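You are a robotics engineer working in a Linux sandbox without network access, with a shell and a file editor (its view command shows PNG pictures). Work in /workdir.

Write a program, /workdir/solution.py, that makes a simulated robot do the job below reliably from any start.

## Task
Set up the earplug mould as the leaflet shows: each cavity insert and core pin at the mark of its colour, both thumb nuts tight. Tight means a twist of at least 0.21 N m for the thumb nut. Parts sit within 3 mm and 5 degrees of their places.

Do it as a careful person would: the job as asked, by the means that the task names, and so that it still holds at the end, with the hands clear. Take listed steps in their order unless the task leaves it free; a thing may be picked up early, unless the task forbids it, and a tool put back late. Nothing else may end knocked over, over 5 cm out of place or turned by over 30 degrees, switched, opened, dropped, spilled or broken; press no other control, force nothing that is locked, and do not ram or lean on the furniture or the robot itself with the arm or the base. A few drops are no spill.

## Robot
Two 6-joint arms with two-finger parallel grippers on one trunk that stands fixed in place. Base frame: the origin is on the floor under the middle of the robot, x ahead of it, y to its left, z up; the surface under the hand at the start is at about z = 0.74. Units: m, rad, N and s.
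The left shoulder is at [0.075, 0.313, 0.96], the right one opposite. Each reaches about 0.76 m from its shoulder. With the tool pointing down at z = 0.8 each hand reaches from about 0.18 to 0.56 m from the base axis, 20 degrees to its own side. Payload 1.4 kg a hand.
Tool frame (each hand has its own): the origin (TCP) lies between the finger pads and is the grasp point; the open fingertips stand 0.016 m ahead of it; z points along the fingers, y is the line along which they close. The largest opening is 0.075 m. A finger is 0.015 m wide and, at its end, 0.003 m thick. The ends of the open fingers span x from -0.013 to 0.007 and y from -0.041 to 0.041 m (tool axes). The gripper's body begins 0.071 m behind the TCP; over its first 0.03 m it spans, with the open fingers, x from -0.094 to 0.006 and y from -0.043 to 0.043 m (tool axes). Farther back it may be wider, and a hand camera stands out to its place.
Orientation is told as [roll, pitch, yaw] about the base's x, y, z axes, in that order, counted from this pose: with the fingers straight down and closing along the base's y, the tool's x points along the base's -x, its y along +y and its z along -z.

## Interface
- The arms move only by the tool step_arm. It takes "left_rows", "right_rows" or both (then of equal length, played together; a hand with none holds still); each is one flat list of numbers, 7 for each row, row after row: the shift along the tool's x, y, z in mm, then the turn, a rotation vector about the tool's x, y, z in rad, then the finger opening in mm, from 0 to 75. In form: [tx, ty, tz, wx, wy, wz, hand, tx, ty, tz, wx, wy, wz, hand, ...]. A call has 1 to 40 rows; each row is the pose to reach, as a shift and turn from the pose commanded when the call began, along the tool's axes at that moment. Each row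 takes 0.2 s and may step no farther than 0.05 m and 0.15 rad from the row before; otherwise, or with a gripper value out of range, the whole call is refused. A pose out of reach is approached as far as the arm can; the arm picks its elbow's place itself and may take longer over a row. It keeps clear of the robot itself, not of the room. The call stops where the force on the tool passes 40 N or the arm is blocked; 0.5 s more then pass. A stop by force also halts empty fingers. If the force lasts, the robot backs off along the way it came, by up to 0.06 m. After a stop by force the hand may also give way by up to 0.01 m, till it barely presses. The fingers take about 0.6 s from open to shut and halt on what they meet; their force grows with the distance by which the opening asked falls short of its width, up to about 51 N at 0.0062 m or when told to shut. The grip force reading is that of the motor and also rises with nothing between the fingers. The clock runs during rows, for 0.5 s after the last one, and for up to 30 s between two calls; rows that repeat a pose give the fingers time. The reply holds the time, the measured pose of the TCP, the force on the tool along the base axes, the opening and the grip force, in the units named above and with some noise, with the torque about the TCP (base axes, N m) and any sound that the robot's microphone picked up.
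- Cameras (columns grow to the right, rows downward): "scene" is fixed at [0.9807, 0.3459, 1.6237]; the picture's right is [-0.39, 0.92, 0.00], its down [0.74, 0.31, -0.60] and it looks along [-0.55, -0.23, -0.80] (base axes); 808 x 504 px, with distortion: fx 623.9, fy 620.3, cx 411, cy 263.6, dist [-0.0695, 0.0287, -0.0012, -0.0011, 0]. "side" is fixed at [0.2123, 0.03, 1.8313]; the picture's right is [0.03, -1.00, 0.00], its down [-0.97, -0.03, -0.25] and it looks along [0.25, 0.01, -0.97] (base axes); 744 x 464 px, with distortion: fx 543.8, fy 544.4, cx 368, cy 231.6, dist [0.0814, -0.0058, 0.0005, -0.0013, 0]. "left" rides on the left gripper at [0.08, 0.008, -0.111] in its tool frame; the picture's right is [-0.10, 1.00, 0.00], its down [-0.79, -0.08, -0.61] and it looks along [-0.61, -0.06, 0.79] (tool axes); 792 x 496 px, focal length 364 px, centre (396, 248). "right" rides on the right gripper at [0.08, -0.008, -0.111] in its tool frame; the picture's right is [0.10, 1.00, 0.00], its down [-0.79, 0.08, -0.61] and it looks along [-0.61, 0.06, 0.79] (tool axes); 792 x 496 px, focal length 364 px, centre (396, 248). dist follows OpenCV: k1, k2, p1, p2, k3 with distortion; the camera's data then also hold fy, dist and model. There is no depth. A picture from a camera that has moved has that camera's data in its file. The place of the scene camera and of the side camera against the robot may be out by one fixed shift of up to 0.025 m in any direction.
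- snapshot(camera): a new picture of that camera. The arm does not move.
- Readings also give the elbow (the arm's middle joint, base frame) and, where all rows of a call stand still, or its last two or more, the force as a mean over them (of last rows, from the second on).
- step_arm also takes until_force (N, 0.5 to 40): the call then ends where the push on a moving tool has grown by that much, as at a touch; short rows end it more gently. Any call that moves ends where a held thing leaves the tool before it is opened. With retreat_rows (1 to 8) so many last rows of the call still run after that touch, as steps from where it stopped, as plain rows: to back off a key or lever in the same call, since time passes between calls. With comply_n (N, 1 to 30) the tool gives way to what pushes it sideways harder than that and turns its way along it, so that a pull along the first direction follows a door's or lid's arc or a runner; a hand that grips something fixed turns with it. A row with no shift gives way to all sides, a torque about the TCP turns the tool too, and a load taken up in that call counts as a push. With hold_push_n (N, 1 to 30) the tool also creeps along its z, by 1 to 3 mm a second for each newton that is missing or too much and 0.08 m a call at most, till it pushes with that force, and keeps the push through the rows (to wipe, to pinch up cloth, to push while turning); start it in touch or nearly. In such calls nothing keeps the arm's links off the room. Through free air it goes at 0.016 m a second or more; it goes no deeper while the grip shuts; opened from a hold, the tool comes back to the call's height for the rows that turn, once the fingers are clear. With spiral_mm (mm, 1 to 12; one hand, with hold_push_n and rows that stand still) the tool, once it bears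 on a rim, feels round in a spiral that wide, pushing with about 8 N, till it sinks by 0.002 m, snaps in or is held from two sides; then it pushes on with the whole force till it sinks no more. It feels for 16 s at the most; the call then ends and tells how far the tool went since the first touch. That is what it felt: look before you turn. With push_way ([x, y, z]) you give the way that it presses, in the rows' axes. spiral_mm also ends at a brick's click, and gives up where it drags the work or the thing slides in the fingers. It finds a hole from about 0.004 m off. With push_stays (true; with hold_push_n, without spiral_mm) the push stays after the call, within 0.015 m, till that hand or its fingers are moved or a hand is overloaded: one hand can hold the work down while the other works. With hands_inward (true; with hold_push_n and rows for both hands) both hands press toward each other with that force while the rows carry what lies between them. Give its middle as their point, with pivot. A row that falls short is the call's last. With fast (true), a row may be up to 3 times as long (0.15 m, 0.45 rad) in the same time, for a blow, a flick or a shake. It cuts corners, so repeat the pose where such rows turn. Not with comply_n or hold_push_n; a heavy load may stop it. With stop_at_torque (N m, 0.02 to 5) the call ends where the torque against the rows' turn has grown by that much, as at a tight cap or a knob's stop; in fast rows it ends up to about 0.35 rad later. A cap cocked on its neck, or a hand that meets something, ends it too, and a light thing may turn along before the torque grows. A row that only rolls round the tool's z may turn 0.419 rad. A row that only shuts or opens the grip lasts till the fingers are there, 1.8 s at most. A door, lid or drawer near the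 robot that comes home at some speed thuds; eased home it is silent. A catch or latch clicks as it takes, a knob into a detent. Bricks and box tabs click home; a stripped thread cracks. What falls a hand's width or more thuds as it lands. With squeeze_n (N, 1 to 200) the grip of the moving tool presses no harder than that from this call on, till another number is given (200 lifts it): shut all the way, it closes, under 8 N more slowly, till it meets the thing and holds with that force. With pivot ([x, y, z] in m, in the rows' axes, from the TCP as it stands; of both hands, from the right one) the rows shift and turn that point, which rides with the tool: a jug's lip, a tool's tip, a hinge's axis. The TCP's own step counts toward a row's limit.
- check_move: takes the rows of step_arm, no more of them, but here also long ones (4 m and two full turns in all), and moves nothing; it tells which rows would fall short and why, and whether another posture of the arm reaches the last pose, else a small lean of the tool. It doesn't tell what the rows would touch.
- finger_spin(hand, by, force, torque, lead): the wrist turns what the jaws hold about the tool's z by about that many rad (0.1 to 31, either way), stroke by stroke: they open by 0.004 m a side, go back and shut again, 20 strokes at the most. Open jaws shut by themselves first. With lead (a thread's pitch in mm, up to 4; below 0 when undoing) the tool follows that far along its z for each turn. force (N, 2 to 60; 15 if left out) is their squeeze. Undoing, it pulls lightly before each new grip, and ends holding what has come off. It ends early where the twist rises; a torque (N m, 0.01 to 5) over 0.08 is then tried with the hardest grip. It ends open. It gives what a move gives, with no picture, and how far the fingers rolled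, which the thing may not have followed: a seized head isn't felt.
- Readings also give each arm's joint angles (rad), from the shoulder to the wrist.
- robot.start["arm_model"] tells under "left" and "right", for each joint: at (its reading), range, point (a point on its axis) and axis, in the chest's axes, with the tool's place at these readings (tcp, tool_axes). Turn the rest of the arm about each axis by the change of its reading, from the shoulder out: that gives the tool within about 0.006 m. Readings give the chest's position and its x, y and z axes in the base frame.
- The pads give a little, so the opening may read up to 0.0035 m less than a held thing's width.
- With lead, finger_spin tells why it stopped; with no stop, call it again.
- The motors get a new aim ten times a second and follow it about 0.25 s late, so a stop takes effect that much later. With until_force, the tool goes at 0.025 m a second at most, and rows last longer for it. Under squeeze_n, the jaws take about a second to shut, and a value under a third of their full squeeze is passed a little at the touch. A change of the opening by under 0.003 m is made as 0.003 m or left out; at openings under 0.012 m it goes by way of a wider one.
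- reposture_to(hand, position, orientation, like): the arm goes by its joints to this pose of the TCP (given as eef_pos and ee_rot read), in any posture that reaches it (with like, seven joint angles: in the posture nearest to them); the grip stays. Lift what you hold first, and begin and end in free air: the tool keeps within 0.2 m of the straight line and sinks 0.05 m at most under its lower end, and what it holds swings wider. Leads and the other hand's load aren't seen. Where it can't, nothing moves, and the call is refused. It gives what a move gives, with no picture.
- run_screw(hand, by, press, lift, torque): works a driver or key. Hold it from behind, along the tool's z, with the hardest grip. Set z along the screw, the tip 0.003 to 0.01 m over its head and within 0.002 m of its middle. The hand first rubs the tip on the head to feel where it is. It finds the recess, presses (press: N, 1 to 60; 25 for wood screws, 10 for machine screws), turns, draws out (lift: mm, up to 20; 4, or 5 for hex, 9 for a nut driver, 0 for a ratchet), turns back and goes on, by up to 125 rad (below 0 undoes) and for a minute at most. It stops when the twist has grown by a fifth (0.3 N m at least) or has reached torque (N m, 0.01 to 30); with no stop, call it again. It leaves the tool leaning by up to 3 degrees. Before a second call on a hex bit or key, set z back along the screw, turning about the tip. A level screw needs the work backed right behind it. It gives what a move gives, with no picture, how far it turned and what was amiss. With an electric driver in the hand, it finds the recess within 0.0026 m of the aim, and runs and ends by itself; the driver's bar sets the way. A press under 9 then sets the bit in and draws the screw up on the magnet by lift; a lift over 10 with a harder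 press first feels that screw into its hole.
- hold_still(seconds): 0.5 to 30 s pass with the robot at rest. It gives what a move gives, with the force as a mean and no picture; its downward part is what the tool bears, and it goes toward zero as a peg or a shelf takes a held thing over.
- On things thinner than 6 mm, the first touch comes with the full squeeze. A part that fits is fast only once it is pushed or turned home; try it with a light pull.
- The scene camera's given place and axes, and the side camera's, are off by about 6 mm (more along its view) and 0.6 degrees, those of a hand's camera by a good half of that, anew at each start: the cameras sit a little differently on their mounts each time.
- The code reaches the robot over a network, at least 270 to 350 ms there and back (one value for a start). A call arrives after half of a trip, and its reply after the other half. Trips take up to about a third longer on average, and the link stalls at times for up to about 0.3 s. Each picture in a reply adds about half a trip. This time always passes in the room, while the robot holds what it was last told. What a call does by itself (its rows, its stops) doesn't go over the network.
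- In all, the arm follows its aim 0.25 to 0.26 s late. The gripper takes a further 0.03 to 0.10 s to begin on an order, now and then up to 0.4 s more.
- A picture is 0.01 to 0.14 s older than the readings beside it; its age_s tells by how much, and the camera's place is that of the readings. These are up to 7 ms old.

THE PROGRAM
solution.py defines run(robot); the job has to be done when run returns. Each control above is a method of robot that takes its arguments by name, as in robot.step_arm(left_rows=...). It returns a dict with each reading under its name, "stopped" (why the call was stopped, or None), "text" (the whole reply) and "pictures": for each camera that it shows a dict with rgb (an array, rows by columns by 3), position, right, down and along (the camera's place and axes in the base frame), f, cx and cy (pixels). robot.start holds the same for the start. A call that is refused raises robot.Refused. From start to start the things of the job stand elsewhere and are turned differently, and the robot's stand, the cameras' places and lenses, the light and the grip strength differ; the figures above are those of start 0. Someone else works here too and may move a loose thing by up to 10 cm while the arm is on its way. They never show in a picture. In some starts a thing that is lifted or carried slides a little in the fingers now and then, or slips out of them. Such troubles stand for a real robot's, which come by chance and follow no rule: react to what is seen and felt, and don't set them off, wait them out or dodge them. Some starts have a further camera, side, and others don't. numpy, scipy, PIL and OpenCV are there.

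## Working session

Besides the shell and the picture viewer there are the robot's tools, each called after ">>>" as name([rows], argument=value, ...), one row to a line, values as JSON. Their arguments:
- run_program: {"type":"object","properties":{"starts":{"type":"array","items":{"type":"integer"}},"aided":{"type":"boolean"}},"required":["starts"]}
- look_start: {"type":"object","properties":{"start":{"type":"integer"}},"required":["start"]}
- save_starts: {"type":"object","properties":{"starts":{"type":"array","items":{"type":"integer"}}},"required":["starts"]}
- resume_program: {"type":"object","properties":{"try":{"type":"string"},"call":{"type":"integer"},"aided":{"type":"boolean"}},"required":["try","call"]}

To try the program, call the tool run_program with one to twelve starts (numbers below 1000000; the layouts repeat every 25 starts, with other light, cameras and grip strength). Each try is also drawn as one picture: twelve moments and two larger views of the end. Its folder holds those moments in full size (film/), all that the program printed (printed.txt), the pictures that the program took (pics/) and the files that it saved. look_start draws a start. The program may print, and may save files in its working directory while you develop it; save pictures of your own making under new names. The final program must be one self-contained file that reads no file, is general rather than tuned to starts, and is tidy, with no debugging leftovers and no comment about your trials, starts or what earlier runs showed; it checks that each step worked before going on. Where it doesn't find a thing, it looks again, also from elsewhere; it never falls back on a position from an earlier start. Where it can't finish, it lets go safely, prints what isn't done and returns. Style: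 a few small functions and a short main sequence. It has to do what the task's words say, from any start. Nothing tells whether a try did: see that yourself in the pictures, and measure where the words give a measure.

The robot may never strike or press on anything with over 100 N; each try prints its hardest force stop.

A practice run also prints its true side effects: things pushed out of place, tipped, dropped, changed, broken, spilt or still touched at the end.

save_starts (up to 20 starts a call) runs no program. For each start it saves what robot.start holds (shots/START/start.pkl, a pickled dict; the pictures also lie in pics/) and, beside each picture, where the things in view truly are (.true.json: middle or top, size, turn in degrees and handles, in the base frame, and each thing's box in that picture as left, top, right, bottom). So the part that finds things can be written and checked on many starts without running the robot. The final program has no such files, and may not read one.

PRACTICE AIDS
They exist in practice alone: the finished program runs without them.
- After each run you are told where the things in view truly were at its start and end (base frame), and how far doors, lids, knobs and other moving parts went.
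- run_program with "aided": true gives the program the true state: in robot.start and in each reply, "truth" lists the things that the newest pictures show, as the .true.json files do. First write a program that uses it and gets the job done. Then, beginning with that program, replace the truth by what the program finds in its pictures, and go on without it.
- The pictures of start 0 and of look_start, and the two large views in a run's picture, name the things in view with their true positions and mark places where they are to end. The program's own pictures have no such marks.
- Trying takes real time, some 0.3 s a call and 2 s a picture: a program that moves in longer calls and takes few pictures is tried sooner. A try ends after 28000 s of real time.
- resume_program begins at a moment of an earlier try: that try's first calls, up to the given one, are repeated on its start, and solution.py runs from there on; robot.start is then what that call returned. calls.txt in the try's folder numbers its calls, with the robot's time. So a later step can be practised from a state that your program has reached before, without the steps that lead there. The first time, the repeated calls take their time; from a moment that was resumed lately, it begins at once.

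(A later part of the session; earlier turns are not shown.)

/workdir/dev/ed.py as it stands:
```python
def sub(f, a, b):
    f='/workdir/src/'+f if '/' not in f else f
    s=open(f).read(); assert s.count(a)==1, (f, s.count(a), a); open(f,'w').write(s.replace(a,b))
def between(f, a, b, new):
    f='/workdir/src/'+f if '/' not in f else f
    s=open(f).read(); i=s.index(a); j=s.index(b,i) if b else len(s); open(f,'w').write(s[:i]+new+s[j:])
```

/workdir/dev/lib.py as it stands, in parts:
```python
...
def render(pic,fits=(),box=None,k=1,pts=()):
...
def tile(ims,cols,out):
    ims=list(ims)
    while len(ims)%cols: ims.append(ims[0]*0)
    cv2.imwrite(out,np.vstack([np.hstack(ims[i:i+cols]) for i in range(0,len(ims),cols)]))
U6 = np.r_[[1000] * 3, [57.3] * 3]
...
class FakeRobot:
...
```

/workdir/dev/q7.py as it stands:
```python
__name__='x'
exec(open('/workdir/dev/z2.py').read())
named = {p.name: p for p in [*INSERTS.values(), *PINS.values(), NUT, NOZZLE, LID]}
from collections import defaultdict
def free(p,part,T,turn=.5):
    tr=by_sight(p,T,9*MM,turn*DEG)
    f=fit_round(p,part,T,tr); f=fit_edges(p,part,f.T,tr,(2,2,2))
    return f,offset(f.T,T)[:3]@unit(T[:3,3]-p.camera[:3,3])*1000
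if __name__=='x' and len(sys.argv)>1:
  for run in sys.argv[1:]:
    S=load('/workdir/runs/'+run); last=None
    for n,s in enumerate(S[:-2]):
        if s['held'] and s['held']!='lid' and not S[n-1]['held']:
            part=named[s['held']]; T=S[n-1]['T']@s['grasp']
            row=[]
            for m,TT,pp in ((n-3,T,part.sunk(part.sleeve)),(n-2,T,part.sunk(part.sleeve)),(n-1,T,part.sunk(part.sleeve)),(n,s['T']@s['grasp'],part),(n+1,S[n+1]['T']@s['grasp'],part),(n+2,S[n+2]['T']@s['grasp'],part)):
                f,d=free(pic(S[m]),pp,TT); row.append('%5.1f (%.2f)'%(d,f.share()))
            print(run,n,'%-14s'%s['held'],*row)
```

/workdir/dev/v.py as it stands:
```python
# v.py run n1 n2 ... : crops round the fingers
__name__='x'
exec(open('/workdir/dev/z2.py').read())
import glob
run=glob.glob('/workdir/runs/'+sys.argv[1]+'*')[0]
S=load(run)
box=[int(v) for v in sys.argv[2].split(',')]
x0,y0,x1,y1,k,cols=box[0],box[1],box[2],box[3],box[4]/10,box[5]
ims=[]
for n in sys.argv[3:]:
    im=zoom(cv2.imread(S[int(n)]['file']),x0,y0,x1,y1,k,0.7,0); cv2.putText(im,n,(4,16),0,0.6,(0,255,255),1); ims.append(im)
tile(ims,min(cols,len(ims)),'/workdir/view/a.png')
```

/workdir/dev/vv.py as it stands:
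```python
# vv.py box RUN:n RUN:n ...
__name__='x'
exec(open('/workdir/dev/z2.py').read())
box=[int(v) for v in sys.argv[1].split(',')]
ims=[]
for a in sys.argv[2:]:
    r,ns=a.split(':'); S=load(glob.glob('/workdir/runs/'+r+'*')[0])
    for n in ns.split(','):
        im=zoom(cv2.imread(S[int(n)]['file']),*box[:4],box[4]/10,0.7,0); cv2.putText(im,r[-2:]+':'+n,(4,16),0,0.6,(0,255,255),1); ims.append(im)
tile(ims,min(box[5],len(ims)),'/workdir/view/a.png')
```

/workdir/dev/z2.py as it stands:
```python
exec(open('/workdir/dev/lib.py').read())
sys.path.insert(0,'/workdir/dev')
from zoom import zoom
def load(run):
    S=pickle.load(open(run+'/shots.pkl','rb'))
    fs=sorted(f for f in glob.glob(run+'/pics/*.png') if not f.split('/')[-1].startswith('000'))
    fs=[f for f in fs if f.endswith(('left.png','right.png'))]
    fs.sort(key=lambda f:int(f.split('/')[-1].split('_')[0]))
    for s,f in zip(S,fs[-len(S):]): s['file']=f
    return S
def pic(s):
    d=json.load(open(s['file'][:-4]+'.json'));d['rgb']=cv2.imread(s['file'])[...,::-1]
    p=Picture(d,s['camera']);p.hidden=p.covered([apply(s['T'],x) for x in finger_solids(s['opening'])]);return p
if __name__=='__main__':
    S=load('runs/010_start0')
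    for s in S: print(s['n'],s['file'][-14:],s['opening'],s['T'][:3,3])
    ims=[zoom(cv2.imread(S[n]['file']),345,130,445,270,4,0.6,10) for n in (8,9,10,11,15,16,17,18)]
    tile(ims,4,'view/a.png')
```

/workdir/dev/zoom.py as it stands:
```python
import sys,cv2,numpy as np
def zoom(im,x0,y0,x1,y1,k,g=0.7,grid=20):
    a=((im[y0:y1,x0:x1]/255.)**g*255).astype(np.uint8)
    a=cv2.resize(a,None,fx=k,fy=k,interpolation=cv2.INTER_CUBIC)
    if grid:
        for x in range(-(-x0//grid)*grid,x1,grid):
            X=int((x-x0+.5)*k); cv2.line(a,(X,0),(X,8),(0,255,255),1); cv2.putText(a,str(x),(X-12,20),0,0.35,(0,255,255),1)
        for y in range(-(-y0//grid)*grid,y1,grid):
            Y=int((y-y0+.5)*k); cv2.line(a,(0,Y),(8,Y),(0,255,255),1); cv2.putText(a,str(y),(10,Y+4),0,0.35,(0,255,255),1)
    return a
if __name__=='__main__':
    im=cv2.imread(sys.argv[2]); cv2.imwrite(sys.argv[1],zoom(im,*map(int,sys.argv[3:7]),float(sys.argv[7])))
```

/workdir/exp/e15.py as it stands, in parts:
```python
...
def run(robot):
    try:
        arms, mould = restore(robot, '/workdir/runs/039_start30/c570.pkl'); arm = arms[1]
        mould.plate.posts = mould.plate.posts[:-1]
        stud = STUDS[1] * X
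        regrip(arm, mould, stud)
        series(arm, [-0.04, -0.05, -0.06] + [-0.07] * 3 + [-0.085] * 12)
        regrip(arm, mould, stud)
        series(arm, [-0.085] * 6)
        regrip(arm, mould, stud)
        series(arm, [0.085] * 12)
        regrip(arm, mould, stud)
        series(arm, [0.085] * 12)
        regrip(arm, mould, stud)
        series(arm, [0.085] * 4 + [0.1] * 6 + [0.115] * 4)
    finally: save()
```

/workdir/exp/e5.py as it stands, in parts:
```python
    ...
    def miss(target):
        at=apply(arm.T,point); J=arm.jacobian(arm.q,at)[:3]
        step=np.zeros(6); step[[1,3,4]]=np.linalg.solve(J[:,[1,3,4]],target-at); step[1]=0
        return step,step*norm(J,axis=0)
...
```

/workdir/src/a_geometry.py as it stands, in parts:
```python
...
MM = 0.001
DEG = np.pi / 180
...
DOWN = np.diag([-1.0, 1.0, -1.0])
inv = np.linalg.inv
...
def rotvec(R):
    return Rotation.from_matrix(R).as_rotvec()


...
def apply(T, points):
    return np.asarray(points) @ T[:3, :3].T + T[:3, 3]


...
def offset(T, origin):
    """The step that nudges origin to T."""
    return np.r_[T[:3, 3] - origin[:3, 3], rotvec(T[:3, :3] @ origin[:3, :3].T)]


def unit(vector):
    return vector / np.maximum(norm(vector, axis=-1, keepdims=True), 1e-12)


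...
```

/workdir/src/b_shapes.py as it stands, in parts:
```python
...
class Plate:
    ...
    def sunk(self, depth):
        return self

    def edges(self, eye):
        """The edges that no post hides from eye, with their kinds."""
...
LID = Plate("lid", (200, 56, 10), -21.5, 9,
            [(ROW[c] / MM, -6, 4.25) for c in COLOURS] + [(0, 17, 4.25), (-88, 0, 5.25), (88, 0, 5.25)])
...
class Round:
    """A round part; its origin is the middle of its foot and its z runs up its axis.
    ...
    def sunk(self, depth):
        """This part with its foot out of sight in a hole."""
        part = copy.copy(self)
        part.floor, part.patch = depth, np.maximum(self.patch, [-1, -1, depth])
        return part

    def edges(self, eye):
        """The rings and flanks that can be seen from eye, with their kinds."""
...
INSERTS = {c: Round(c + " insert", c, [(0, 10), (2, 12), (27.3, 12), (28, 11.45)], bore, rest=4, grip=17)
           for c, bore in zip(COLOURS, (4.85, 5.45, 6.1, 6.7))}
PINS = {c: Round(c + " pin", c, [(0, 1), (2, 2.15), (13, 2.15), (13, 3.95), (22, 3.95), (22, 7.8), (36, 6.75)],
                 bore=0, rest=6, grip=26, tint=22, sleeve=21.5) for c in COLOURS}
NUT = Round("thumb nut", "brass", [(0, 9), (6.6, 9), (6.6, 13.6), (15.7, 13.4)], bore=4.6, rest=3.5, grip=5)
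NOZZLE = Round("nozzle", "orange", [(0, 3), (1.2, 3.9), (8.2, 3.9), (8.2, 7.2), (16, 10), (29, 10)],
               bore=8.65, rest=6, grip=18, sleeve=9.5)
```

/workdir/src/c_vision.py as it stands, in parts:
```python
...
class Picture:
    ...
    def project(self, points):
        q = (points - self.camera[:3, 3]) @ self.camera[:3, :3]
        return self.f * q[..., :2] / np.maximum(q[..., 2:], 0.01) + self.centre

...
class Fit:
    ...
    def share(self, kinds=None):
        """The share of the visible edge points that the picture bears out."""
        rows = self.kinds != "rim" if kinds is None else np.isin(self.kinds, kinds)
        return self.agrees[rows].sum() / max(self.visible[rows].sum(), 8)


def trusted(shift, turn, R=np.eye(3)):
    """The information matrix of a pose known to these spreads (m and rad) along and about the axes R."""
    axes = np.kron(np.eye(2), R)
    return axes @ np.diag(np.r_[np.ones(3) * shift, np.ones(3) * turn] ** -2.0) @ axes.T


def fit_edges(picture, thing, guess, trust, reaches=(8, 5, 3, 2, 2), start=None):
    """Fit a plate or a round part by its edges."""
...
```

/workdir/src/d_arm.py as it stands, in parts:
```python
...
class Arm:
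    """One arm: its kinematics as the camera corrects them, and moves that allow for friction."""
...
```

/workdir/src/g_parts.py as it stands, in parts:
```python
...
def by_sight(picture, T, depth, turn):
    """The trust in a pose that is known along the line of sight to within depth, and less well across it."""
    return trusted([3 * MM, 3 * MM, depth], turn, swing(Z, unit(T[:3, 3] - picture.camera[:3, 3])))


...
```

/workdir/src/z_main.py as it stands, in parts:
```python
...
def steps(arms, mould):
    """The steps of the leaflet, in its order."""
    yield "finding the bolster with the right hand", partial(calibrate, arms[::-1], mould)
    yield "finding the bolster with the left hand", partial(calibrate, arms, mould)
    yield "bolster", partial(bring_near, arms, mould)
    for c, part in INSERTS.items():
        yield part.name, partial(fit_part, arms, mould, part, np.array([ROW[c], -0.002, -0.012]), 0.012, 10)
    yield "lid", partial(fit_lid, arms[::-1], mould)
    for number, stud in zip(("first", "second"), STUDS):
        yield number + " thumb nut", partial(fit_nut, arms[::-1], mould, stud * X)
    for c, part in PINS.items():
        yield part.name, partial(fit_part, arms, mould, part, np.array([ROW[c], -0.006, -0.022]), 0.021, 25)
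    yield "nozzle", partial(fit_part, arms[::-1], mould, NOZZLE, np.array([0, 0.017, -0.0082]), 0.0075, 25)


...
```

View /workdir/view/a.png

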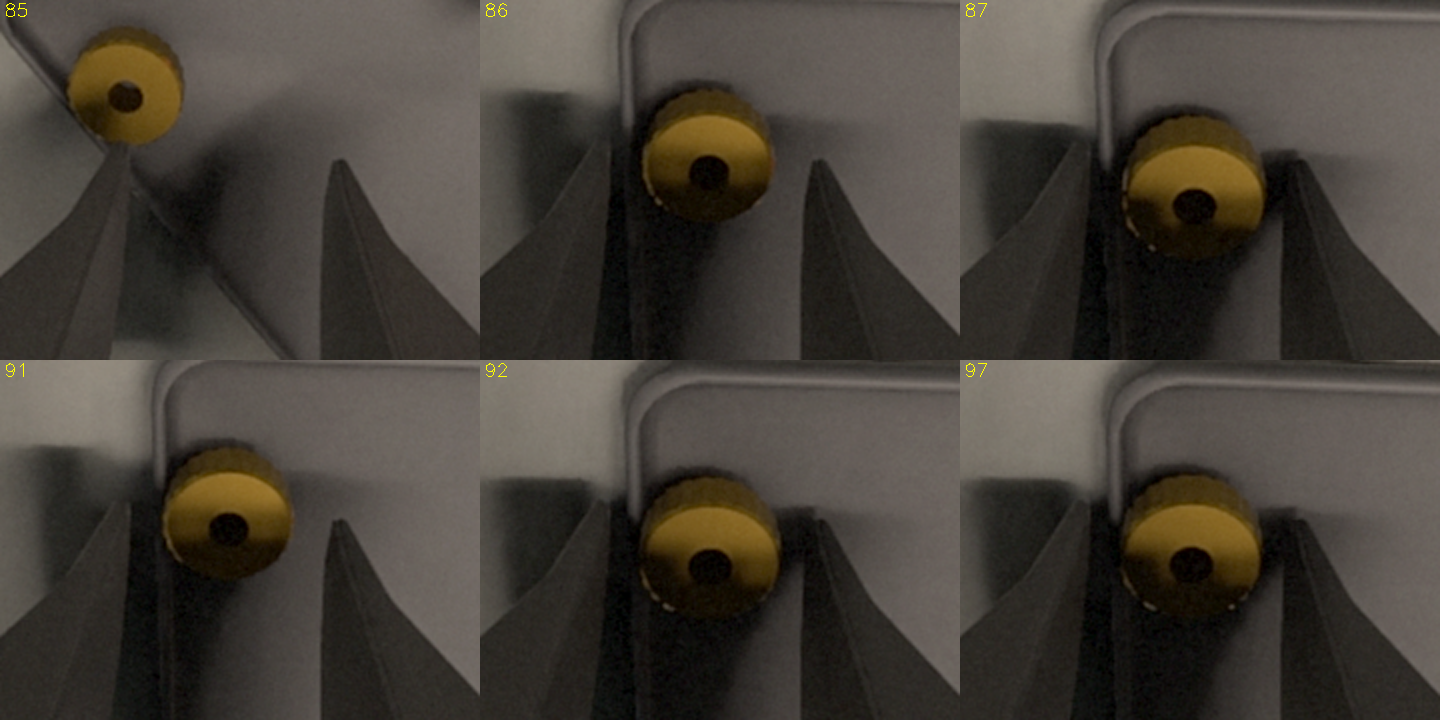

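```bash
cd /workdir && sed -n '/STEP fit_part nozzle/,$p' runs/042_start28/log.txt | head -64 | cut -c1-130; sed -n '/STEP fit_part nozzle/,$p' runs/042_start28/log.txt | tail -22 | cut -c1-130
```

```text
[191] STEP fit_part nozzle call 734
[192]   take nozzle [ 468.61 -267.87  740.44] clear 0.13205879369254986 turn 0.0 [ 0.42  0.03 -0.91]
[194]   stereo -3.314720299689501 miss 0.008599368177216096 z -2.5533713473687714 0.9620253164556962
[195]   near nozzle [ 468.73 -266.03  743.67] [0. 0. 1.] 0.86
[196]   near nozzle [ 468.82 -265.84  743.73] [0.   0.01 1.  ] 0.82
[196]   gripped 0.0189
[197]    held [-0.08  0.17  0.09  0.11 -0.01 -0.05] 0.7
[197]   place clear 0.005074944983756003 turn 80.030625695901 view 152
[198]    held [-0.02  0.05  0.11  0.04 -0.01 -0.02] 0.67
[198]    learn 15 0.9 [-0.71  0.61 -0.29  0.11  0.47  0.05] [ -0.09 -20.01   3.5   -6.03  -2.08 -28.94]
[199]    loose 0.64 0.66
[199]    loose 0.64 0.71
[199]    held [-0.02 -0.07  0.08  0.02  0.07 -0.01] 0.64
[199]    track [-0.11  0.55 -0.19 -0.18 -0.3  -0.17] 0.83 161
[199]   at [-0.72  3.95 27.8 ]
[200]    held [-0.17 -0.23  0.12  0.07 -0.09 -0.03] 0.7
[200]    track [0.24 0.05 0.16 0.05 0.1  0.08] 0.79 154
[200]   at [-1.35 -0.73  7.69]
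[201]    held [-0.16  0.08  0.1   0.01 -0.19 -0.01] 0.73
[201]    track [-0.08  0.09 -0.08 -0.22 -0.27 -0.04] 0.83 140
[201]   at [-0.15  2.36  3.26]
[201]    trim 3 [0.07 0.16 0.  ]
[202]    held [-0.26  0.1   0.03 -0.01 -0.44  0.  ] 0.82
[202]    track [-0.31 -0.09 -0.2  -0.19 -0.29 -0.26] 0.87 137
[202]   at [-0.06 -0.05 -0.31]
[202]   touch -0.306124058278167
[202]    seek [-0.06 -0.05 -0.31] 1.5
[202]    seek [ 0.2  -0.15 -0.89] 1.6
[202]    seek [-0.4   0.06 -0.89] 1.8
[202]    seek [ 0.22 -0.34 -0.85] 2.0
[202]    seek [-0.27  0.31 -0.87] 2.2
[202]    seek [-0.62 -0.01 -0.78] 2.4
[202]    seek [ 0.83 -0.51 -0.78] 2.6
[202]    seek [-0.8   0.23 -0.82] 2.8
[202]    seek [ 0.32 -0.57 -0.73] 3.0
[202]    seek [ 0.15  0.64 -0.97] 3.2
[203]    held [ 0.06  0.11  0.16 -0.1   0.14  0.05] 0.76
[203]    track [ 0.15 -0.18 -0.02 -0.04  0.08  0.17] 0.84 157
[203]   at [-7.12  0.9  21.82]
[204]    held [-0.17 -0.06  0.09 -0.03 -0.08  0.01] 0.75
[204]    track [0.32 0.36 0.4  0.12 0.05 0.09] 0.82 154
[204]   at [-1.47  0.41  7.06]
[205]    held [-0.06 -0.06  0.13  0.01  0.02 -0.  ] 0.73
[205]    track [-0.04  0.04  0.05  0.1   0.04 -0.1 ] 0.79 140
[205]   at [-0.88  0.27  3.09]
[205]    trim 3 [0.1  0.05 0.  ]
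[206]    held [-0.2   0.05  0.03  0.03 -0.3  -0.01] 0.87
[206]    track [-0.39 -0.18 -0.38 -0.03 -0.02 -0.15] 0.82 130
[206]   at [-0.28 -0.16 -0.7 ]
[206]   touch -0.7038886235386933
[206]    seek [-0.28 -0.16 -0.7 ] 1.5
[206]    seek [-0.02  0.29 -0.95] 1.6
[206]    seek [-0.5   0.45 -1.08] 1.7
[206]    seek [-0.33  0.03 -1.02] 2.1
[206]    seek [-0.18  0.45 -1.1 ] 2.5
[206]    seek [-0.93 -0.11 -0.96] 2.7
[206]    seek [ 1.05 -0.76 -1.08] 2.9
[206]    seek [-1.17  0.17 -1.12] 3.2
[206]    seek [ 0.16 -0.77 -1.16] 3.4
[206]    seek [ 0.52  0.36 -1.44] 3.8
[207]    held [ 0.06 -0.08  0.16 -0.04  0.23  0.02] 0.74
[207]    track [ 0.29 -0.31 -0.03  0.09  0.36  0.39] 0.81 161
[207]   at [-1.33 -0.23 21.54]
[208]    held [-0.06  0.03  0.14  0.01  0.13 -0.  ] 0.74
[276]    trim 4 [0.05 0.25 0.  ]
[277]    held [-0.08 -0.03 -0.    0.01 -0.12 -0.01] 0.84
[277]    track [-0.32  0.11 -0.19 -0.3  -0.11  0.19] 0.83 136
[277]   at [ 0.59 -0.28 -1.55]
[277]   touch -1.5480009460502784
[277]    seek [ 0.59 -0.28 -1.55] 1.5
[277]    seek [ 0.15 -0.13 -1.61] 1.7
[277]    seek [-0.08 -0.05 -1.61] 2.1
[277]    seek [ 0.31 -0.18 -1.63] 2.5
[277]    seek [ 0.57  0.48 -1.91] 2.9
[277]    seek [-0.23 -0.13 -1.74] 3.5
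[277]    seek [ 2.3  -1.01 -2.07] 3.5
[277]    seek [-1.18  0.28 -2.1 ] 3.9
[277]    seek [-0.31 -1.   -1.91] 4.0
[277]    seek [ 1.62 -2.11 -8.65] 4.0
[277]    down -0.8345713157099347 -2.307129670534774
[277]    down -2.307129670534774 -1.9469662690351215
[278]    held [-0.   -0.17  0.01 -0.01 -0.08  0.01] 0.83
[278]    track [-0.24 -0.98  0.1  -0.4  -0.18 -0.04] 0.83 130
[278]   at [-1.46 -3.19 -2.15]
[279]    track [ 0.32  0.32 -0.16  0.49  0.45  0.17] 0.82 180
[279]  seated [ 0.    0.12 -1.45 -0.23 -0.2  -0.  ] 0.96
```

```bash
cd /workdir && cat > dev/q5.py <<'E'
__name__='x'
exec(open('/workdir/dev/z2.py').read())
ims=[]
named = {p.name: p for p in [*INSERTS.values(), *PINS.values(), NUT, NOZZLE, LID]}
name=sys.argv[1]; k=int(sys.argv[2])
for run in sys.argv[3:]:
    S=load('/workdir/runs/'+run); s=[x for x in S if x['held']==name][k]; p=pic(s); part=named[s['held']]
    T=s['T']@s['grasp']
    pinch = trusted(np.array([9, 0.5, 9]) * MM, np.array([0.5, 12, 0.5]) * DEG, s['T'][:3, :3])
    f=fit_edges(p,part,T,pinch+by_sight(p,T,.2*MM,.5*DEG),(3,2,2)); print(offset(inv(s['T'])@f.T,s['grasp'])*U6,f.share(), rotvec(s['grasp'][:3,:3]@DOWN)/DEG)
    c=p.project(apply(T,[0,0,part.height/2])).round().astype(int)
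    b=(c[0]-42,c[1]-50,c[0]+42,c[1]+50)
    p.rgb=p.rgb*1.8
    rows,_=part.edges(apply(inv(f.T),p.camera[:3,3]))
    ims.append(render(p,[],b,4)); ims.append(render(p,[f],b,4,[apply(f.T,rows[:,:3])]))
tile(ims[::2]+ims[1::2],len(ims)//2,'/workdir/view/a.png')
E
python3 dev/q5.py nozzle 1 042_start28 042_start27 042_start31 039_start30
```

```text
[ 0.034  0.055  0.043  0.036  0.001 -0.017] 0.6865671641791045 [ 0.121 25.331 -0.027]
[-0.018  0.108  0.008  0.014 -0.039 -0.007] 0.6268656716417911 [ 0.055 25.409 -0.012]
[-0.113 -0.054 -0.024  0.105 -0.301 -0.05 ] 0.6212121212121212 [ 0.127 25.348 -0.028]
[ 0.005 -0.227  0.051  0.026 -0.053 -0.012] 0.5588235294117647 [ 0.108 25.247 -0.024]
```

View /workdir/view/a.png

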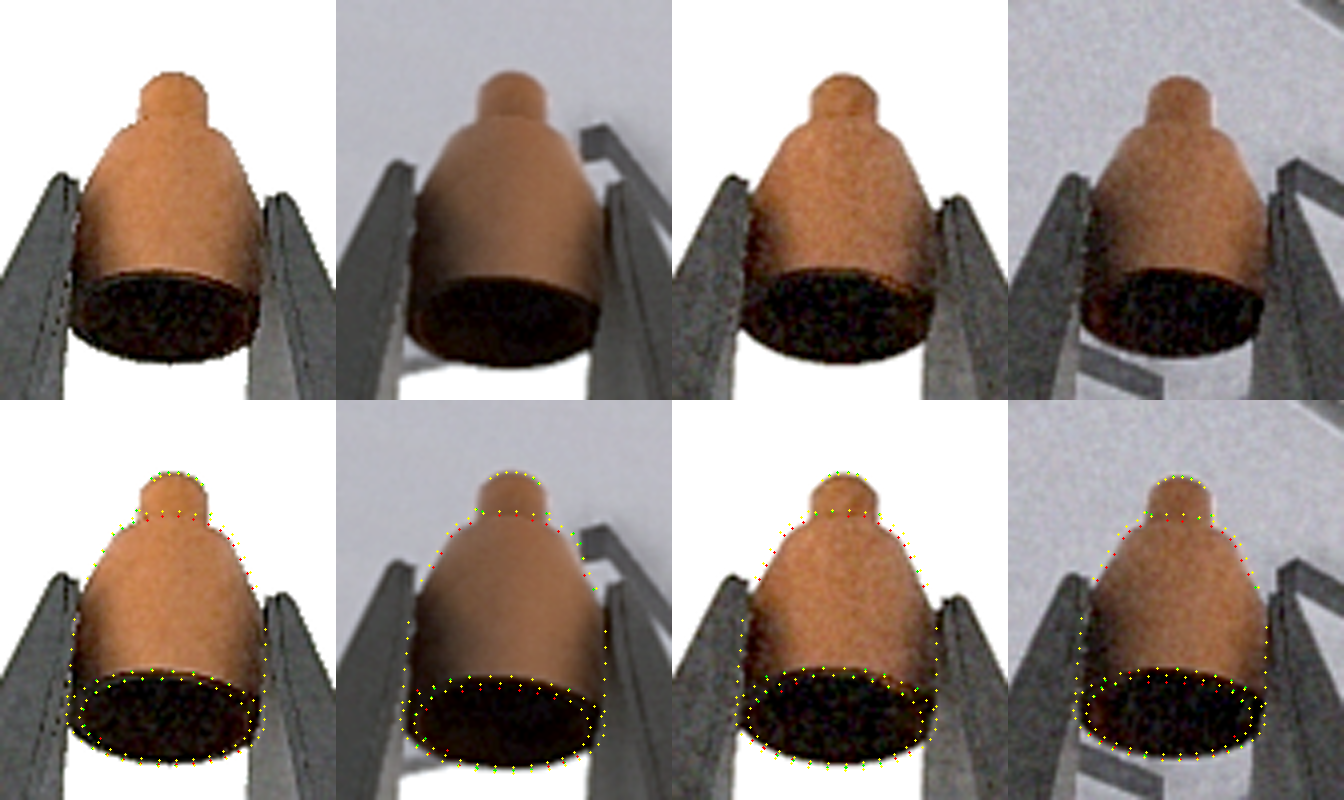

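```bash
cd /workdir && cat > dev/fitp.py <<'E'
__name__='x'
exec(open('/workdir/dev/z2.py').read())
kind=sys.argv[1]
runs=sorted(glob.glob('/workdir/runs/04[2-9]_*')+glob.glob('/workdir/runs/039*'))
data=[]
for run in runs:
    S=load(run)
    for n,s in enumerate(S[:-2]):
        if s['held'] and kind in s['held'] and not S[n-1]['held']:
            c=s['held'].split()[0]
            data.append((pic(s),s['T']@s['grasp'],s['T'],-1,c))
            data.append((pic(S[n+1]),S[n+1]['T']@s['grasp'],S[n+1]['T'],-1,c))
data=data[:24]
def make(x,c):
    if kind=='nozzle': return Round('n','orange',[(0,x[0]),(x[1],x[2]),(x[3],x[2]),(x[3],x[4]),(x[5],x[6]),(x[7],x[8])],x[9],6,18)
    if kind=='nut': return Round('n','brass',[(0,x[0]),(x[1],x[0]),(x[1],x[2]),(x[3],x[4])],x[5],3.5,5)
    if kind=='pin': return Round('p',c,[(0,x[0]),(x[1],x[2]),(x[3],x[2]),(x[3],x[4]),(x[5],x[4]),(x[5],x[6]),(x[7],x[8])],0,6,26,tint=x[5])
x0={'nozzle':[3,1.2,3.9,9,6,19,10,29,10,8.65],'nut':[9,6.6,13.6,15.7,13.4,4.6],'pin':[1,2,2.15,13,3.95,22,7.8,36,6.75]}[kind]
def score(x,depth=0.25,show=False):
    out=[]
    for p,T,tool,d,c in data:
        part=make(x,c)
        pinch = trusted(np.array([9, 0.5, 9]) * MM, np.array([0.5, 1, 0.5]) * DEG, tool[:3, :3])
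        f=fit_edges(p,part,T,pinch+by_sight(p,T,depth*MM,.5*DEG),(3,2,2))
        out.append((np.mean(np.minimum(np.abs(f.miss[f.visible]),1.2)**2),f.share(),offset(f.T,T)[:3]@unit(T[:3,3]-p.camera[:3,3])*1000))
    out=np.array(out)
    if show: print(np.round(x,2),'res %.3f share %.2f depth %.2f +- %.2f'%(*out.mean(axis=0),out[:,2].std()), len(data))
    return out[:,0].mean()
x=np.array(x0,float); best=score(x,0.05,True)
for step in (0.6,0.3,0.15):
  for rep in range(2):
    for i in range(len(x)):
        for sg in (1,-1):
            for k in range(5):
                y=x.copy(); y[i]+=sg*step; s=score(y,0.05)
                if s<best-1e-4: x,best=y,s
                else: break
  score(x,0.05,True)
score(x,9,True); score(np.array(x0,float),9,True)
E
(python3 dev/fitp.py nozzle > /tmp/f1 & python3 dev/fitp.py nut > /tmp/f2 & python3 dev/fitp.py pin > /tmp/f3; wait); tail /tmp/f1 /tmp/f2 /tmp/f3; nproc
```

```text
==> /tmp/f1 <==
[ 3.    1.2   3.9   9.    6.   19.   10.   29.   10.    8.65] res 0.638 share 0.59 depth 0.00 +- 0.00 10
[ 3.    1.2   3.9  10.2   4.8  18.4  10.   29.   10.    8.05] res 0.525 share 0.69 depth 0.00 +- 0.00 10
[ 2.7   1.2   3.9   9.6   4.8  18.4  10.   29.   10.    8.35] res 0.484 share 0.71 depth -0.00 +- 0.00 10
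[ 2.85  1.2   3.9   9.6   4.8  18.25 10.   29.   10.    8.35] res 0.473 share 0.72 depth 0.00 +- 0.00 10
[ 2.85  1.2   3.9   9.6   4.8  18.25 10.   29.   10.    8.35] res 0.467 share 0.73 depth 0.13 +- 0.91 10
[ 3.    1.2   3.9   9.    6.   19.   10.   29.   10.    8.65] res 0.559 share 0.68 depth -6.85 +- 0.92 10

==> /tmp/f2 <==
[ 9.   6.6 13.6 15.7 13.4  4.6] res 0.542 share 0.69 depth -0.00 +- 0.00 24
[ 9.6  4.8 13.6 15.7 13.4  4.6] res 0.330 share 0.85 depth 0.00 +- 0.00 24
[ 9.6  5.1 13.6 15.7 13.1  4.3] res 0.242 share 0.91 depth -0.00 +- 0.00 24
[ 9.45  5.1  13.6  15.7  13.25  4.45] res 0.220 share 0.91 depth 0.00 +- 0.00 24
[ 9.45  5.1  13.6  15.7  13.25  4.45] res 0.203 share 0.92 depth 0.05 +- 0.97 24
[ 9.   6.6 13.6 15.7 13.4  4.6] res 0.441 share 0.75 depth -1.53 +- 2.06 24

==> /tmp/f3 <==
[ 1.    2.    2.15 13.    3.95 22.    7.8  36.    6.75] res 0.296 share 0.93 depth 0.00 +- 0.00 24
[ 1.    1.4   2.15 13.    3.95 22.    7.8  36.    6.75] res 0.290 share 0.92 depth 0.00 +- 0.00 24
[ 1.    1.4   2.15 13.    3.95 22.    7.8  36.    6.75] res 0.290 share 0.92 depth 0.00 +- 0.00 24
[ 1.    1.4   2.15 12.85  3.95 22.    7.8  36.    6.6 ] res 0.285 share 0.93 depth -0.00 +- 0.00 24
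[ 1.    1.4   2.15 12.85  3.95 22.    7.8  36.    6.6 ] res 0.247 share 0.93 depth -0.04 +- 1.37 24
[ 1.    2.    2.15 13.    3.95 22.    7.8  36.    6.75] res 0.259 share 0.93 depth 0.25 +- 1.46 24
2
```

```bash
cd /workdir && python3 - <<'E'
exec(open('dev/ed.py').read())
sub('b_shapes.py','[(0, 9), (6.6, 9), (6.6, 13.6), (15.7, 13.4)], bore=4.6, rest=3.5, grip=5','[(0, 9.45), (5.1, 9.45), (5.1, 13.6), (15.7, 13.25)], bore=4.45, rest=4, grip=6.5')
sub('b_shapes.py','[(0, 3), (1.2, 3.9), (8.2, 3.9), (8.2, 7.2), (16, 10), (29, 10)],\n               bore=8.65','[(0, 2.85), (1.2, 3.9), (9.6, 3.9), (9.6, 4.8), (18.25, 10), (29, 10)],\n               bore=8.35')
E
sed -i 's/b=(c\[0\]-42,c\[1\]-50,c\[0\]+42,c\[1\]+50)/b=(c[0]-32,c[1]-44,c[0]+32,c[1]+44)/; s/,b,4/,b,int(sys.argv[3])/g; s/for run in sys.argv\[3:\]/for run in sys.argv[4:]/; s/p.rgb=p.rgb\*1.8/p.rgb=p.rgb*1.3/' dev/q5.py; python3 - <<'E'
s=open('/workdir/dev/q5.py').read().replace("tile(ims[::2]+ims[1::2],len(ims)//2","tile(ims,len(ims)")
open('/workdir/dev/q5.py','w').write(s)
E
python3 dev/q5.py nozzle 1 6 042_start28 042_start27
```

```text
[ 0.303 -0.19   0.119  0.118  0.376 -0.056] 0.775 [ 0.121 25.331 -0.027]
[ 0.147  0.003  0.102 -0.068  0.177  0.032] 0.5679012345679012 [ 0.055 25.409 -0.012]
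```

View /workdir/view/a.png

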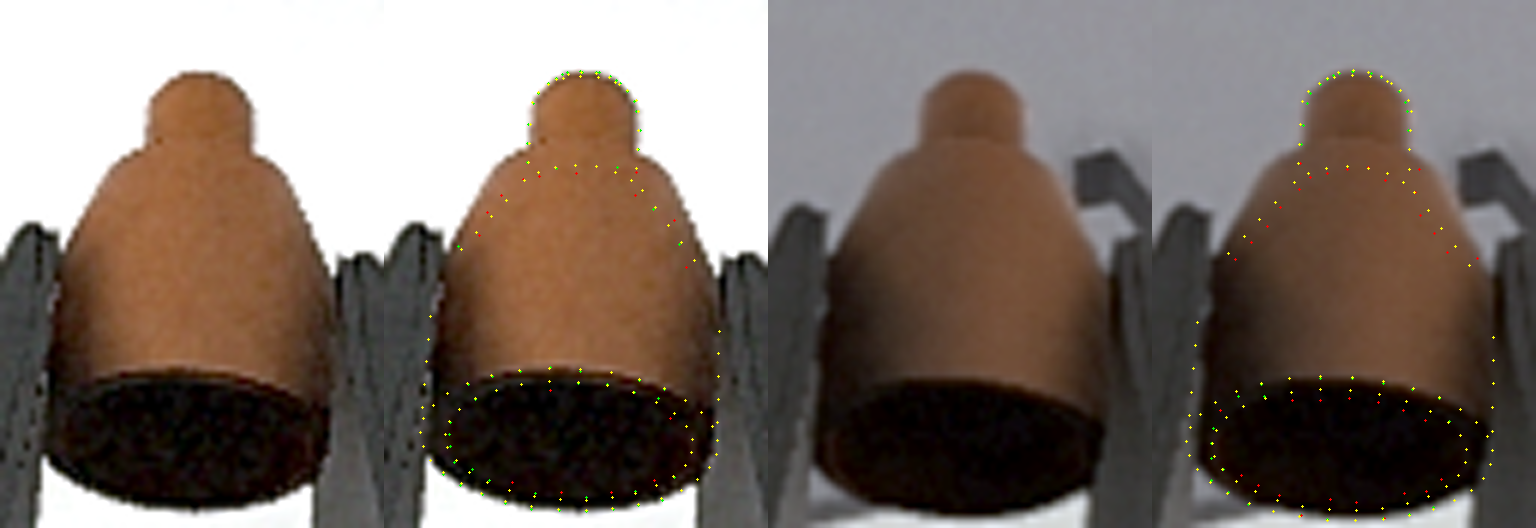

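```bash
cd /workdir && sed -i "s/'nozzle':\[3,1.2,3.9,9,6,19,10,29,10,8.65\]/'nozzle':[2.85,1.2,3.9,8.6,6.8,17.5,10,29,10,8.8]/; s/for step in (0.6,0.3,0.15)/for step in (0.3,0.15)/" dev/fitp.py && python3 dev/fitp.py nozzle
```

```text
[ 2.85  1.2   3.9   8.6   6.8  17.5  10.   29.   10.    8.8 ] res 0.370 share 0.79 depth -0.00 +- 0.00 10
[ 2.85  1.8   3.9   8.9   6.8  16.9  10.   29.   10.   10.  ] res 0.091 share 0.97 depth -0.00 +- 0.00 10
[ 2.85  1.65  3.75  8.75  6.8  16.75  9.85 29.   10.   10.  ] res 0.087 share 0.98 depth 0.00 +- 0.00 10
[ 2.85  1.65  3.75  8.75  6.8  16.75  9.85 29.   10.   10.  ] res 0.074 share 0.97 depth 0.18 +- 0.66 10
[ 2.85  1.2   3.9   8.6   6.8  17.5  10.   29.   10.    8.8 ] res 0.370 share 0.80 depth -0.30 +- 0.84 10
```

```bash
cd /workdir && python3 - <<'E'
exec(open('dev/ed.py').read())
sub('b_shapes.py','[(0, 2.85), (1.2, 3.9), (9.6, 3.9), (9.6, 4.8), (18.25, 10), (29, 10)],\n               bore=8.35','[(0, 2.85), (1.6, 3.8), (8.8, 3.8), (8.8, 6.8), (16.8, 9.9), (29, 10)],\n               bore=0')
sub('z_main.py','np.array([0, 0.017, -0.0082]), 0.0075, 25','np.array([0, 0.017, -0.0088]), 0.0088, 25')
E
python3 dev/q7.py 042_start27 042_start28 042_start31 042_start32 042_start33 039_start30 | grep -v insert
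python3 - <<'E'
__name__='x'
exec(open('/workdir/dev/z2.py').read())
a=Arm(FakeRobot(0),'right'); print(a.low,a.high,a.zero,a.points,a.axes,sep='\n')
E
```

```text
042_start27 96 thumb nut       -2.5 (0.92)  -3.2 (0.80)  -1.9 (0.90)  -1.3 (0.91)  -0.7 (0.95)  -1.8 (0.91)
042_start27 120 thumb nut       -3.3 (0.68)  -1.4 (0.89)  -2.9 (0.79)  -1.1 (0.94)  -0.7 (0.97)  -0.8 (0.91)
042_start27 147 green pin       -0.6 (0.91)   0.1 (0.81)   1.1 (0.85)   1.5 (1.00)   2.0 (0.96)   1.4 (0.93)
042_start27 161 blue pin        -3.7 (0.87)  -1.3 (0.83)  -0.7 (0.80)   1.4 (1.00)   1.9 (1.00)   1.9 (1.00)
042_start27 179 red pin         -3.1 (0.75)  -0.8 (0.87)  -0.0 (0.81)   1.8 (0.96)   1.8 (0.96)   1.8 (1.00)
042_start27 193 purple pin     -11.9 (0.77)  -3.5 (0.78)  -1.8 (0.80)   0.9 (0.93)   1.1 (0.93)   1.5 (1.00)
042_start27 206 nozzle          -1.7 (0.90)   0.6 (0.85)   0.9 (0.96)   0.1 (1.00)   0.6 (0.93)   0.7 (0.87)
042_start28 85 thumb nut        1.7 (0.87)  -0.4 (0.90)  -0.8 (0.87)  -0.3 (0.98)   0.0 (0.95)  -0.7 (0.97)
042_start28 112 thumb nut       -3.4 (0.88)  -2.1 (0.95)  -2.0 (0.84)  -1.5 (1.00)  -1.6 (1.00)  -1.8 (1.00)
042_start28 138 green pin      -10.1 (0.48)  -6.6 (0.67)  -2.1 (0.50)   0.5 (0.74)   2.2 (0.73)   1.6 (0.81)
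042_start28 156 blue pin        -9.8 (0.68)  -2.1 (0.76)  -1.8 (0.81)   0.2 (0.93)   1.3 (1.00)   1.7 (1.00)
042_start28 170 red pin         -9.6 (0.56)  -1.5 (0.83)  -1.0 (0.79)   0.4 (1.00)   0.6 (1.00)   0.9 (0.96)
042_start28 184 purple pin     -15.4 (0.74)  -5.2 (0.56)  -3.2 (0.56)   0.1 (0.68)   1.9 (0.75)   1.3 (0.76)
042_start28 197 nozzle          -1.9 (0.92)  -0.6 (0.96)  -1.3 (0.94)  -1.0 (1.00)  -0.9 (1.00)  -1.4 (0.98)
042_start31 89 thumb nut        1.6 (0.92)   1.0 (0.85)   0.7 (0.85)   1.0 (0.92)   1.1 (0.88)   1.2 (0.91)
042_start31 115 thumb nut        1.8 (0.93)  -0.8 (0.86)  -0.3 (0.83)   0.6 (0.95)   0.8 (0.98)   0.2 (1.00)
042_start31 139 green pin       -3.2 (0.79)  -2.5 (0.76)  -2.3 (0.83)  -2.1 (0.97)  -2.2 (1.00)  -1.8 (1.00)
042_start31 153 blue pin        -3.8 (0.79)  -2.4 (0.87)  -2.1 (0.80)  -1.2 (0.93)  -1.1 (1.00)  -1.2 (1.00)
042_start31 167 red pin         -3.4 (0.77)  -2.7 (0.81)  -2.2 (0.81)  -1.3 (1.00)  -1.3 (1.00)  -1.1 (1.00)
042_start31 181 purple pin      -6.5 (0.81)  -3.8 (0.80)  -3.7 (0.83)  -2.4 (1.00)  -2.3 (1.00)  -2.7 (0.96)
042_start31 194 nozzle          -1.0 (0.90)   0.6 (0.87)   0.2 (0.92)   0.8 (0.98)   1.2 (0.98)   0.2 (0.96)
042_start32 87 thumb nut        0.3 (0.90)   0.2 (0.86)   1.1 (0.86)   0.8 (1.00)   0.6 (0.97)   0.4 (0.97)
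042_start32 112 thumb nut        0.7 (0.89)   1.2 (0.84)   1.6 (0.85)   0.8 (0.99)   1.0 (0.92)   1.2 (0.92)
042_start32 140 green pin       -6.4 (0.83)  -2.5 (0.81)  -2.0 (0.81)  -2.7 (0.97)  -2.8 (1.00)  -2.8 (0.93)
042_start32 155 blue pin        -3.7 (0.72)  -3.2 (0.77)  -2.4 (0.75)  -0.8 (0.97)  -0.9 (0.93)  -0.9 (1.00)
042_start32 169 red pin        -10.2 (0.83)  -4.0 (0.87)  -2.7 (0.77)  -1.9 (0.97)  -1.2 (1.00)  -1.2 (1.00)
042_start32 183 purple pin     -12.7 (0.69)  -3.3 (0.85)  -2.9 (0.81)  -2.0 (1.00)  -1.8 (1.00)  -2.1 (1.00)
042_start32 196 nozzle           5.7 (0.77)   0.5 (0.79)   0.2 (0.90)  -0.4 (0.94)  -0.2 (1.00)  -0.4 (0.98)
042_start33 85 thumb nut       -0.1 (0.86)  -0.6 (0.87)  -1.1 (0.90)  -0.9 (0.89)   2.4 (0.18)  -0.7 (0.47)
042_start33 91 thumb nut        0.2 (0.92)  -1.7 (0.92)  -0.5 (0.89)  -1.0 (0.95)  -0.7 (1.00)  -0.9 (0.98)
042_start33 116 thumb nut       -3.0 (0.78)   0.6 (0.89)   1.1 (0.87)   0.5 (0.98)   0.3 (0.95)   0.0 (1.00)
039_start30 86 thumb nut        0.5 (0.90)  -0.5 (0.85)  -0.3 (0.92)   0.2 (0.97)  -0.1 (0.98)  -0.6 (0.92)
039_start30 111 thumb nut        2.8 (0.91)   1.4 (0.85)   1.0 (0.89)   0.6 (1.00)   1.0 (0.94)   0.6 (0.97)
039_start30 138 green pin      -10.6 (0.78)  -2.4 (0.85)  -1.8 (0.75)  -1.3 (1.00)  -1.2 (1.00)  -1.3 (1.00)
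039_start30 152 blue pin        -3.3 (0.83)  -3.2 (0.79)  -2.5 (0.85)  -1.6 (1.00)  -1.6 (1.00)  -1.6 (1.00)
039_start30 165 red pin         -4.2 (0.74)  -3.0 (0.83)  -3.0 (0.81)  -2.3 (0.97)  -1.5 (0.97)  -1.8 (0.97)
039_start30 179 purple pin     -10.3 (0.76)  -3.6 (0.77)  -2.0 (0.81)  -2.1 (0.97)  -2.4 (0.80)  -2.1 (1.00)
039_start30 193 nozzle          -0.7 (0.98)   0.4 (0.85)   0.3 (0.92)   0.3 (0.98)   0.6 (0.96)   0.1 (0.98)
[-2.583 -1.536  0.035 -1.536  0.035 -2.059]
[3.019 2.059 3.054 1.536 3.107 2.059]
[-0.433  0.112  1.784  1.26   1.583 -0.418]
[[ 0.06  -0.3    0.919]
 [ 0.078 -0.308  0.96 ]
 [ 0.105 -0.321  1.222]
 [ 0.333 -0.426  1.201]
 [ 0.368 -0.442  1.127]
 [ 0.332 -0.426  1.092]]
[[ 0.     0.     1.   ]
 [ 0.419  0.908  0.   ]
 [ 0.419  0.908  0.   ]
 [ 0.419  0.908  0.   ]
 [-0.908  0.419  0.014]
 [-0.018 -0.006 -1.   ]]
```

```bash
cd /workdir && sed -n '/STEP fit_part green pin/,/STEP fit_part blue pin/p' runs/042_start28/log.txt | grep -vE "track" | head -32 | cut -c1-140; python3 dev/v.py 042_start28 320,140,480,280,22,4 134 136 137 138 139 141 142 143
```

```text
[131] STEP fit_part green pin call 566
[133]   take green pin [571.33 195.2  748.39] clear 0.012645849911471337 turn 0.0 [ 0.41 -0.08 -0.91]
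[135]   stereo 9.54854622939429 miss 0.3966388680862153 z -5.3822844240435375 0.6037735849056604
[136]   near green pin [573.24 190.54 741.55] [-0.21  0.03  0.98] 0.56
[137]   near green pin [573.09 190.21 741.49] [-0.21  0.03  0.98] 0.61
[137]   gripped 0.0144
[138]    held [-0.07 -0.23 -0.03  0.06  0.13 -0.01] 0.78
[138]   place clear 0.003371657832160979 turn -90.00158977316319 view 76
[139]    held [ 0.1   0.17  0.13  0.08 -0.04 -0.02] 0.7
[139]    learn 10 0.8 [ 1.79  1.    0.01 -0.   -0.1   1.15] [ 0.04  5.16 -3.22 49.68 19.89 -1.16]
[140]    held [-0.16  0.02 -0.01  0.01  0.02 -0.  ] 0.85
[140]   at [-2.18 -0.38 39.02]
[141]    held [ 0.03  0.04  0.06  0.06 -0.   -0.01] 0.73
[141]   at [-0.71  0.15  6.76]
[142]    held [ 0.05 -0.08  0.    0.    0.05 -0.  ] 0.77
[142]   at [-0.67  1.38  5.23]
[142]    trim 4 [0.2  0.02 0.01]
[143]    loose 0.64 0.68
[143]    loose 0.64 0.97
[143]    held [ 6.07 -0.01 -2.63 -0.22 12.25  0.11] 0.97
[143]   at [-6.05  0.4   1.28]
[143]   touch 1.276693469535829
[143]    seek [-6.05  0.4   1.28] 1.5
[144]    held [ 0.12 -0.01 -0.02 -0.    0.21  0.  ] 0.93
[144]   at [-6.72 -1.24 33.62]
[145]    held [ 0.02 -0.05  0.04 -0.07  0.09  0.03] 0.94
[145]   at [-2.81  0.5   9.21]
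[146]    held [ 0.03  0.01  0.01  0.01  0.05 -0.  ] 1.0
[146]   at [0.44 0.34 4.06]
[146]    trim 1 [0.2  0.11 0.01]
[147]    held [ 0.02  0.05 -0.02  0.02  0.1  -0.01] 0.97
[147]   at [ 0.27 -1.21 -2.61]
```

View /workdir/view/a.png

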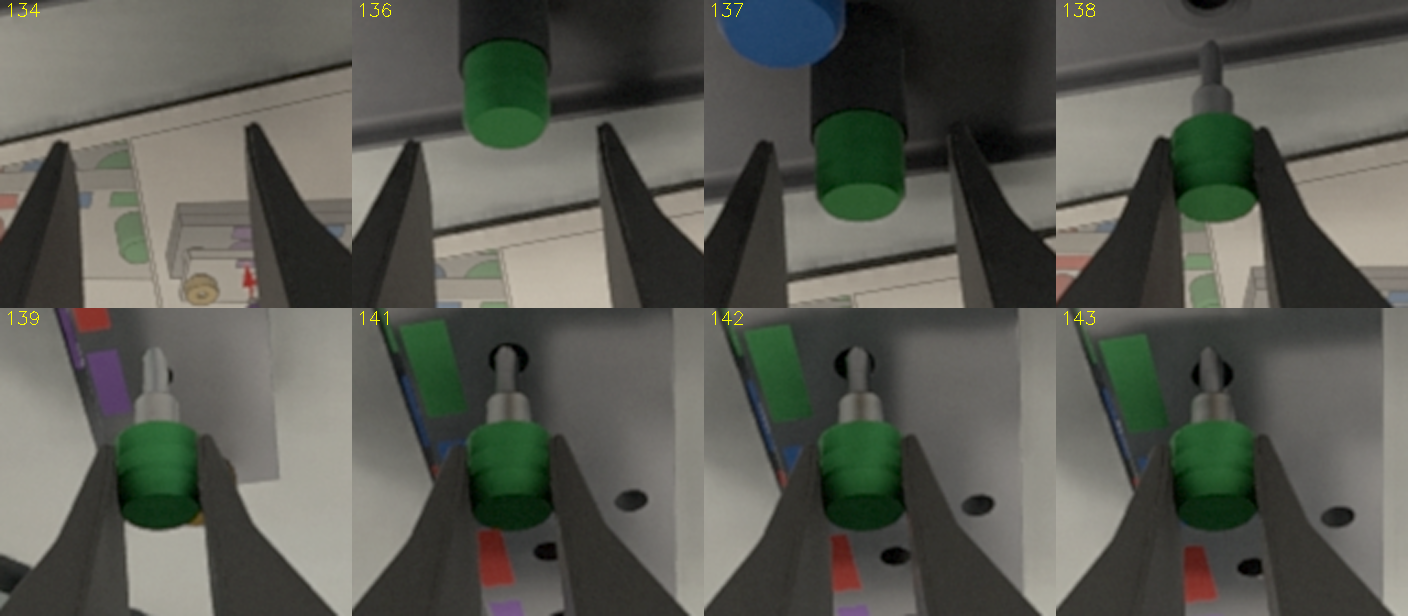

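```bash
cd /workdir && python3 - <<'E'
s=open('dev/fitp.py').read()
s=s.replace("(x[5],x[6]),(x[7],x[8])],0,6,26,tint=x[5])","(x[5],x[6]),(x[9],x[10]),(x[7],x[8])],0,6,26,tint=x[5]).sunk(d)")
s=s.replace("'pin':[1,2,2.15,13,3.95,22,7.8,36,6.75]","'pin':[1,1.7,2.15,13,3.95,22,7.8,36,6.6,34,7.8]")
s=s.replace("def make(x,c):","def make(x,c,d):").replace("part=make(x,c)","part=make(x,c,d)")
s=s.replace("data.append((pic(S[n+1]),S[n+1]['T']@s['grasp'],S[n+1]['T'],-1,c))","data.append((pic(S[n-2]),S[n-1]['T']@S[n+5]['grasp'],S[n-1]['T'],0.0215,c))")
s=s.replace("data.append((pic(s),s['T']@s['grasp'],s['T'],-1,c))","if '28' in run: continue\n            data.append((pic(S[n+1]),S[n+1]['T']@S[n+5]['grasp'],S[n+1]['T'],-1,c))")
s=s.replace("data=data[:24]","data=data[:32]").replace("np.array([9, 0.5, 9])","np.array([9, 3, 9])")
open('dev/fitp2.py','w').write(s)
E
python3 dev/fitp2.py pin; python3 dev/vv.py 2>/dev/null; python3 dev/v.py 042_start27 365,140,430,260,45,4 145 147 148 161
```

```text
[ 1.    1.7   2.15 13.    3.95 22.    7.8  36.    6.6  34.    7.8 ] res 0.270 share 0.88 depth -0.00 +- 0.00 32
[ 1.    2.3   2.15 12.7   3.95 22.    8.1  36.    6.9  34.    7.8 ] res 0.249 share 0.89 depth 0.00 +- 0.00 32
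[ 1.    2.45  2.15 12.85  3.95 22.15  8.1  36.    6.75 34.    7.95] res 0.231 share 0.89 depth -0.00 +- 0.00 32
[ 1.    2.45  2.15 12.85  3.95 22.15  8.1  36.    6.75 34.    7.95] res 0.222 share 0.89 depth -0.22 +- 1.10 32
[ 1.    1.7   2.15 13.    3.95 22.    7.8  36.    6.6  34.    7.8 ] res 0.222 share 0.90 depth -1.37 +- 1.41 32
```

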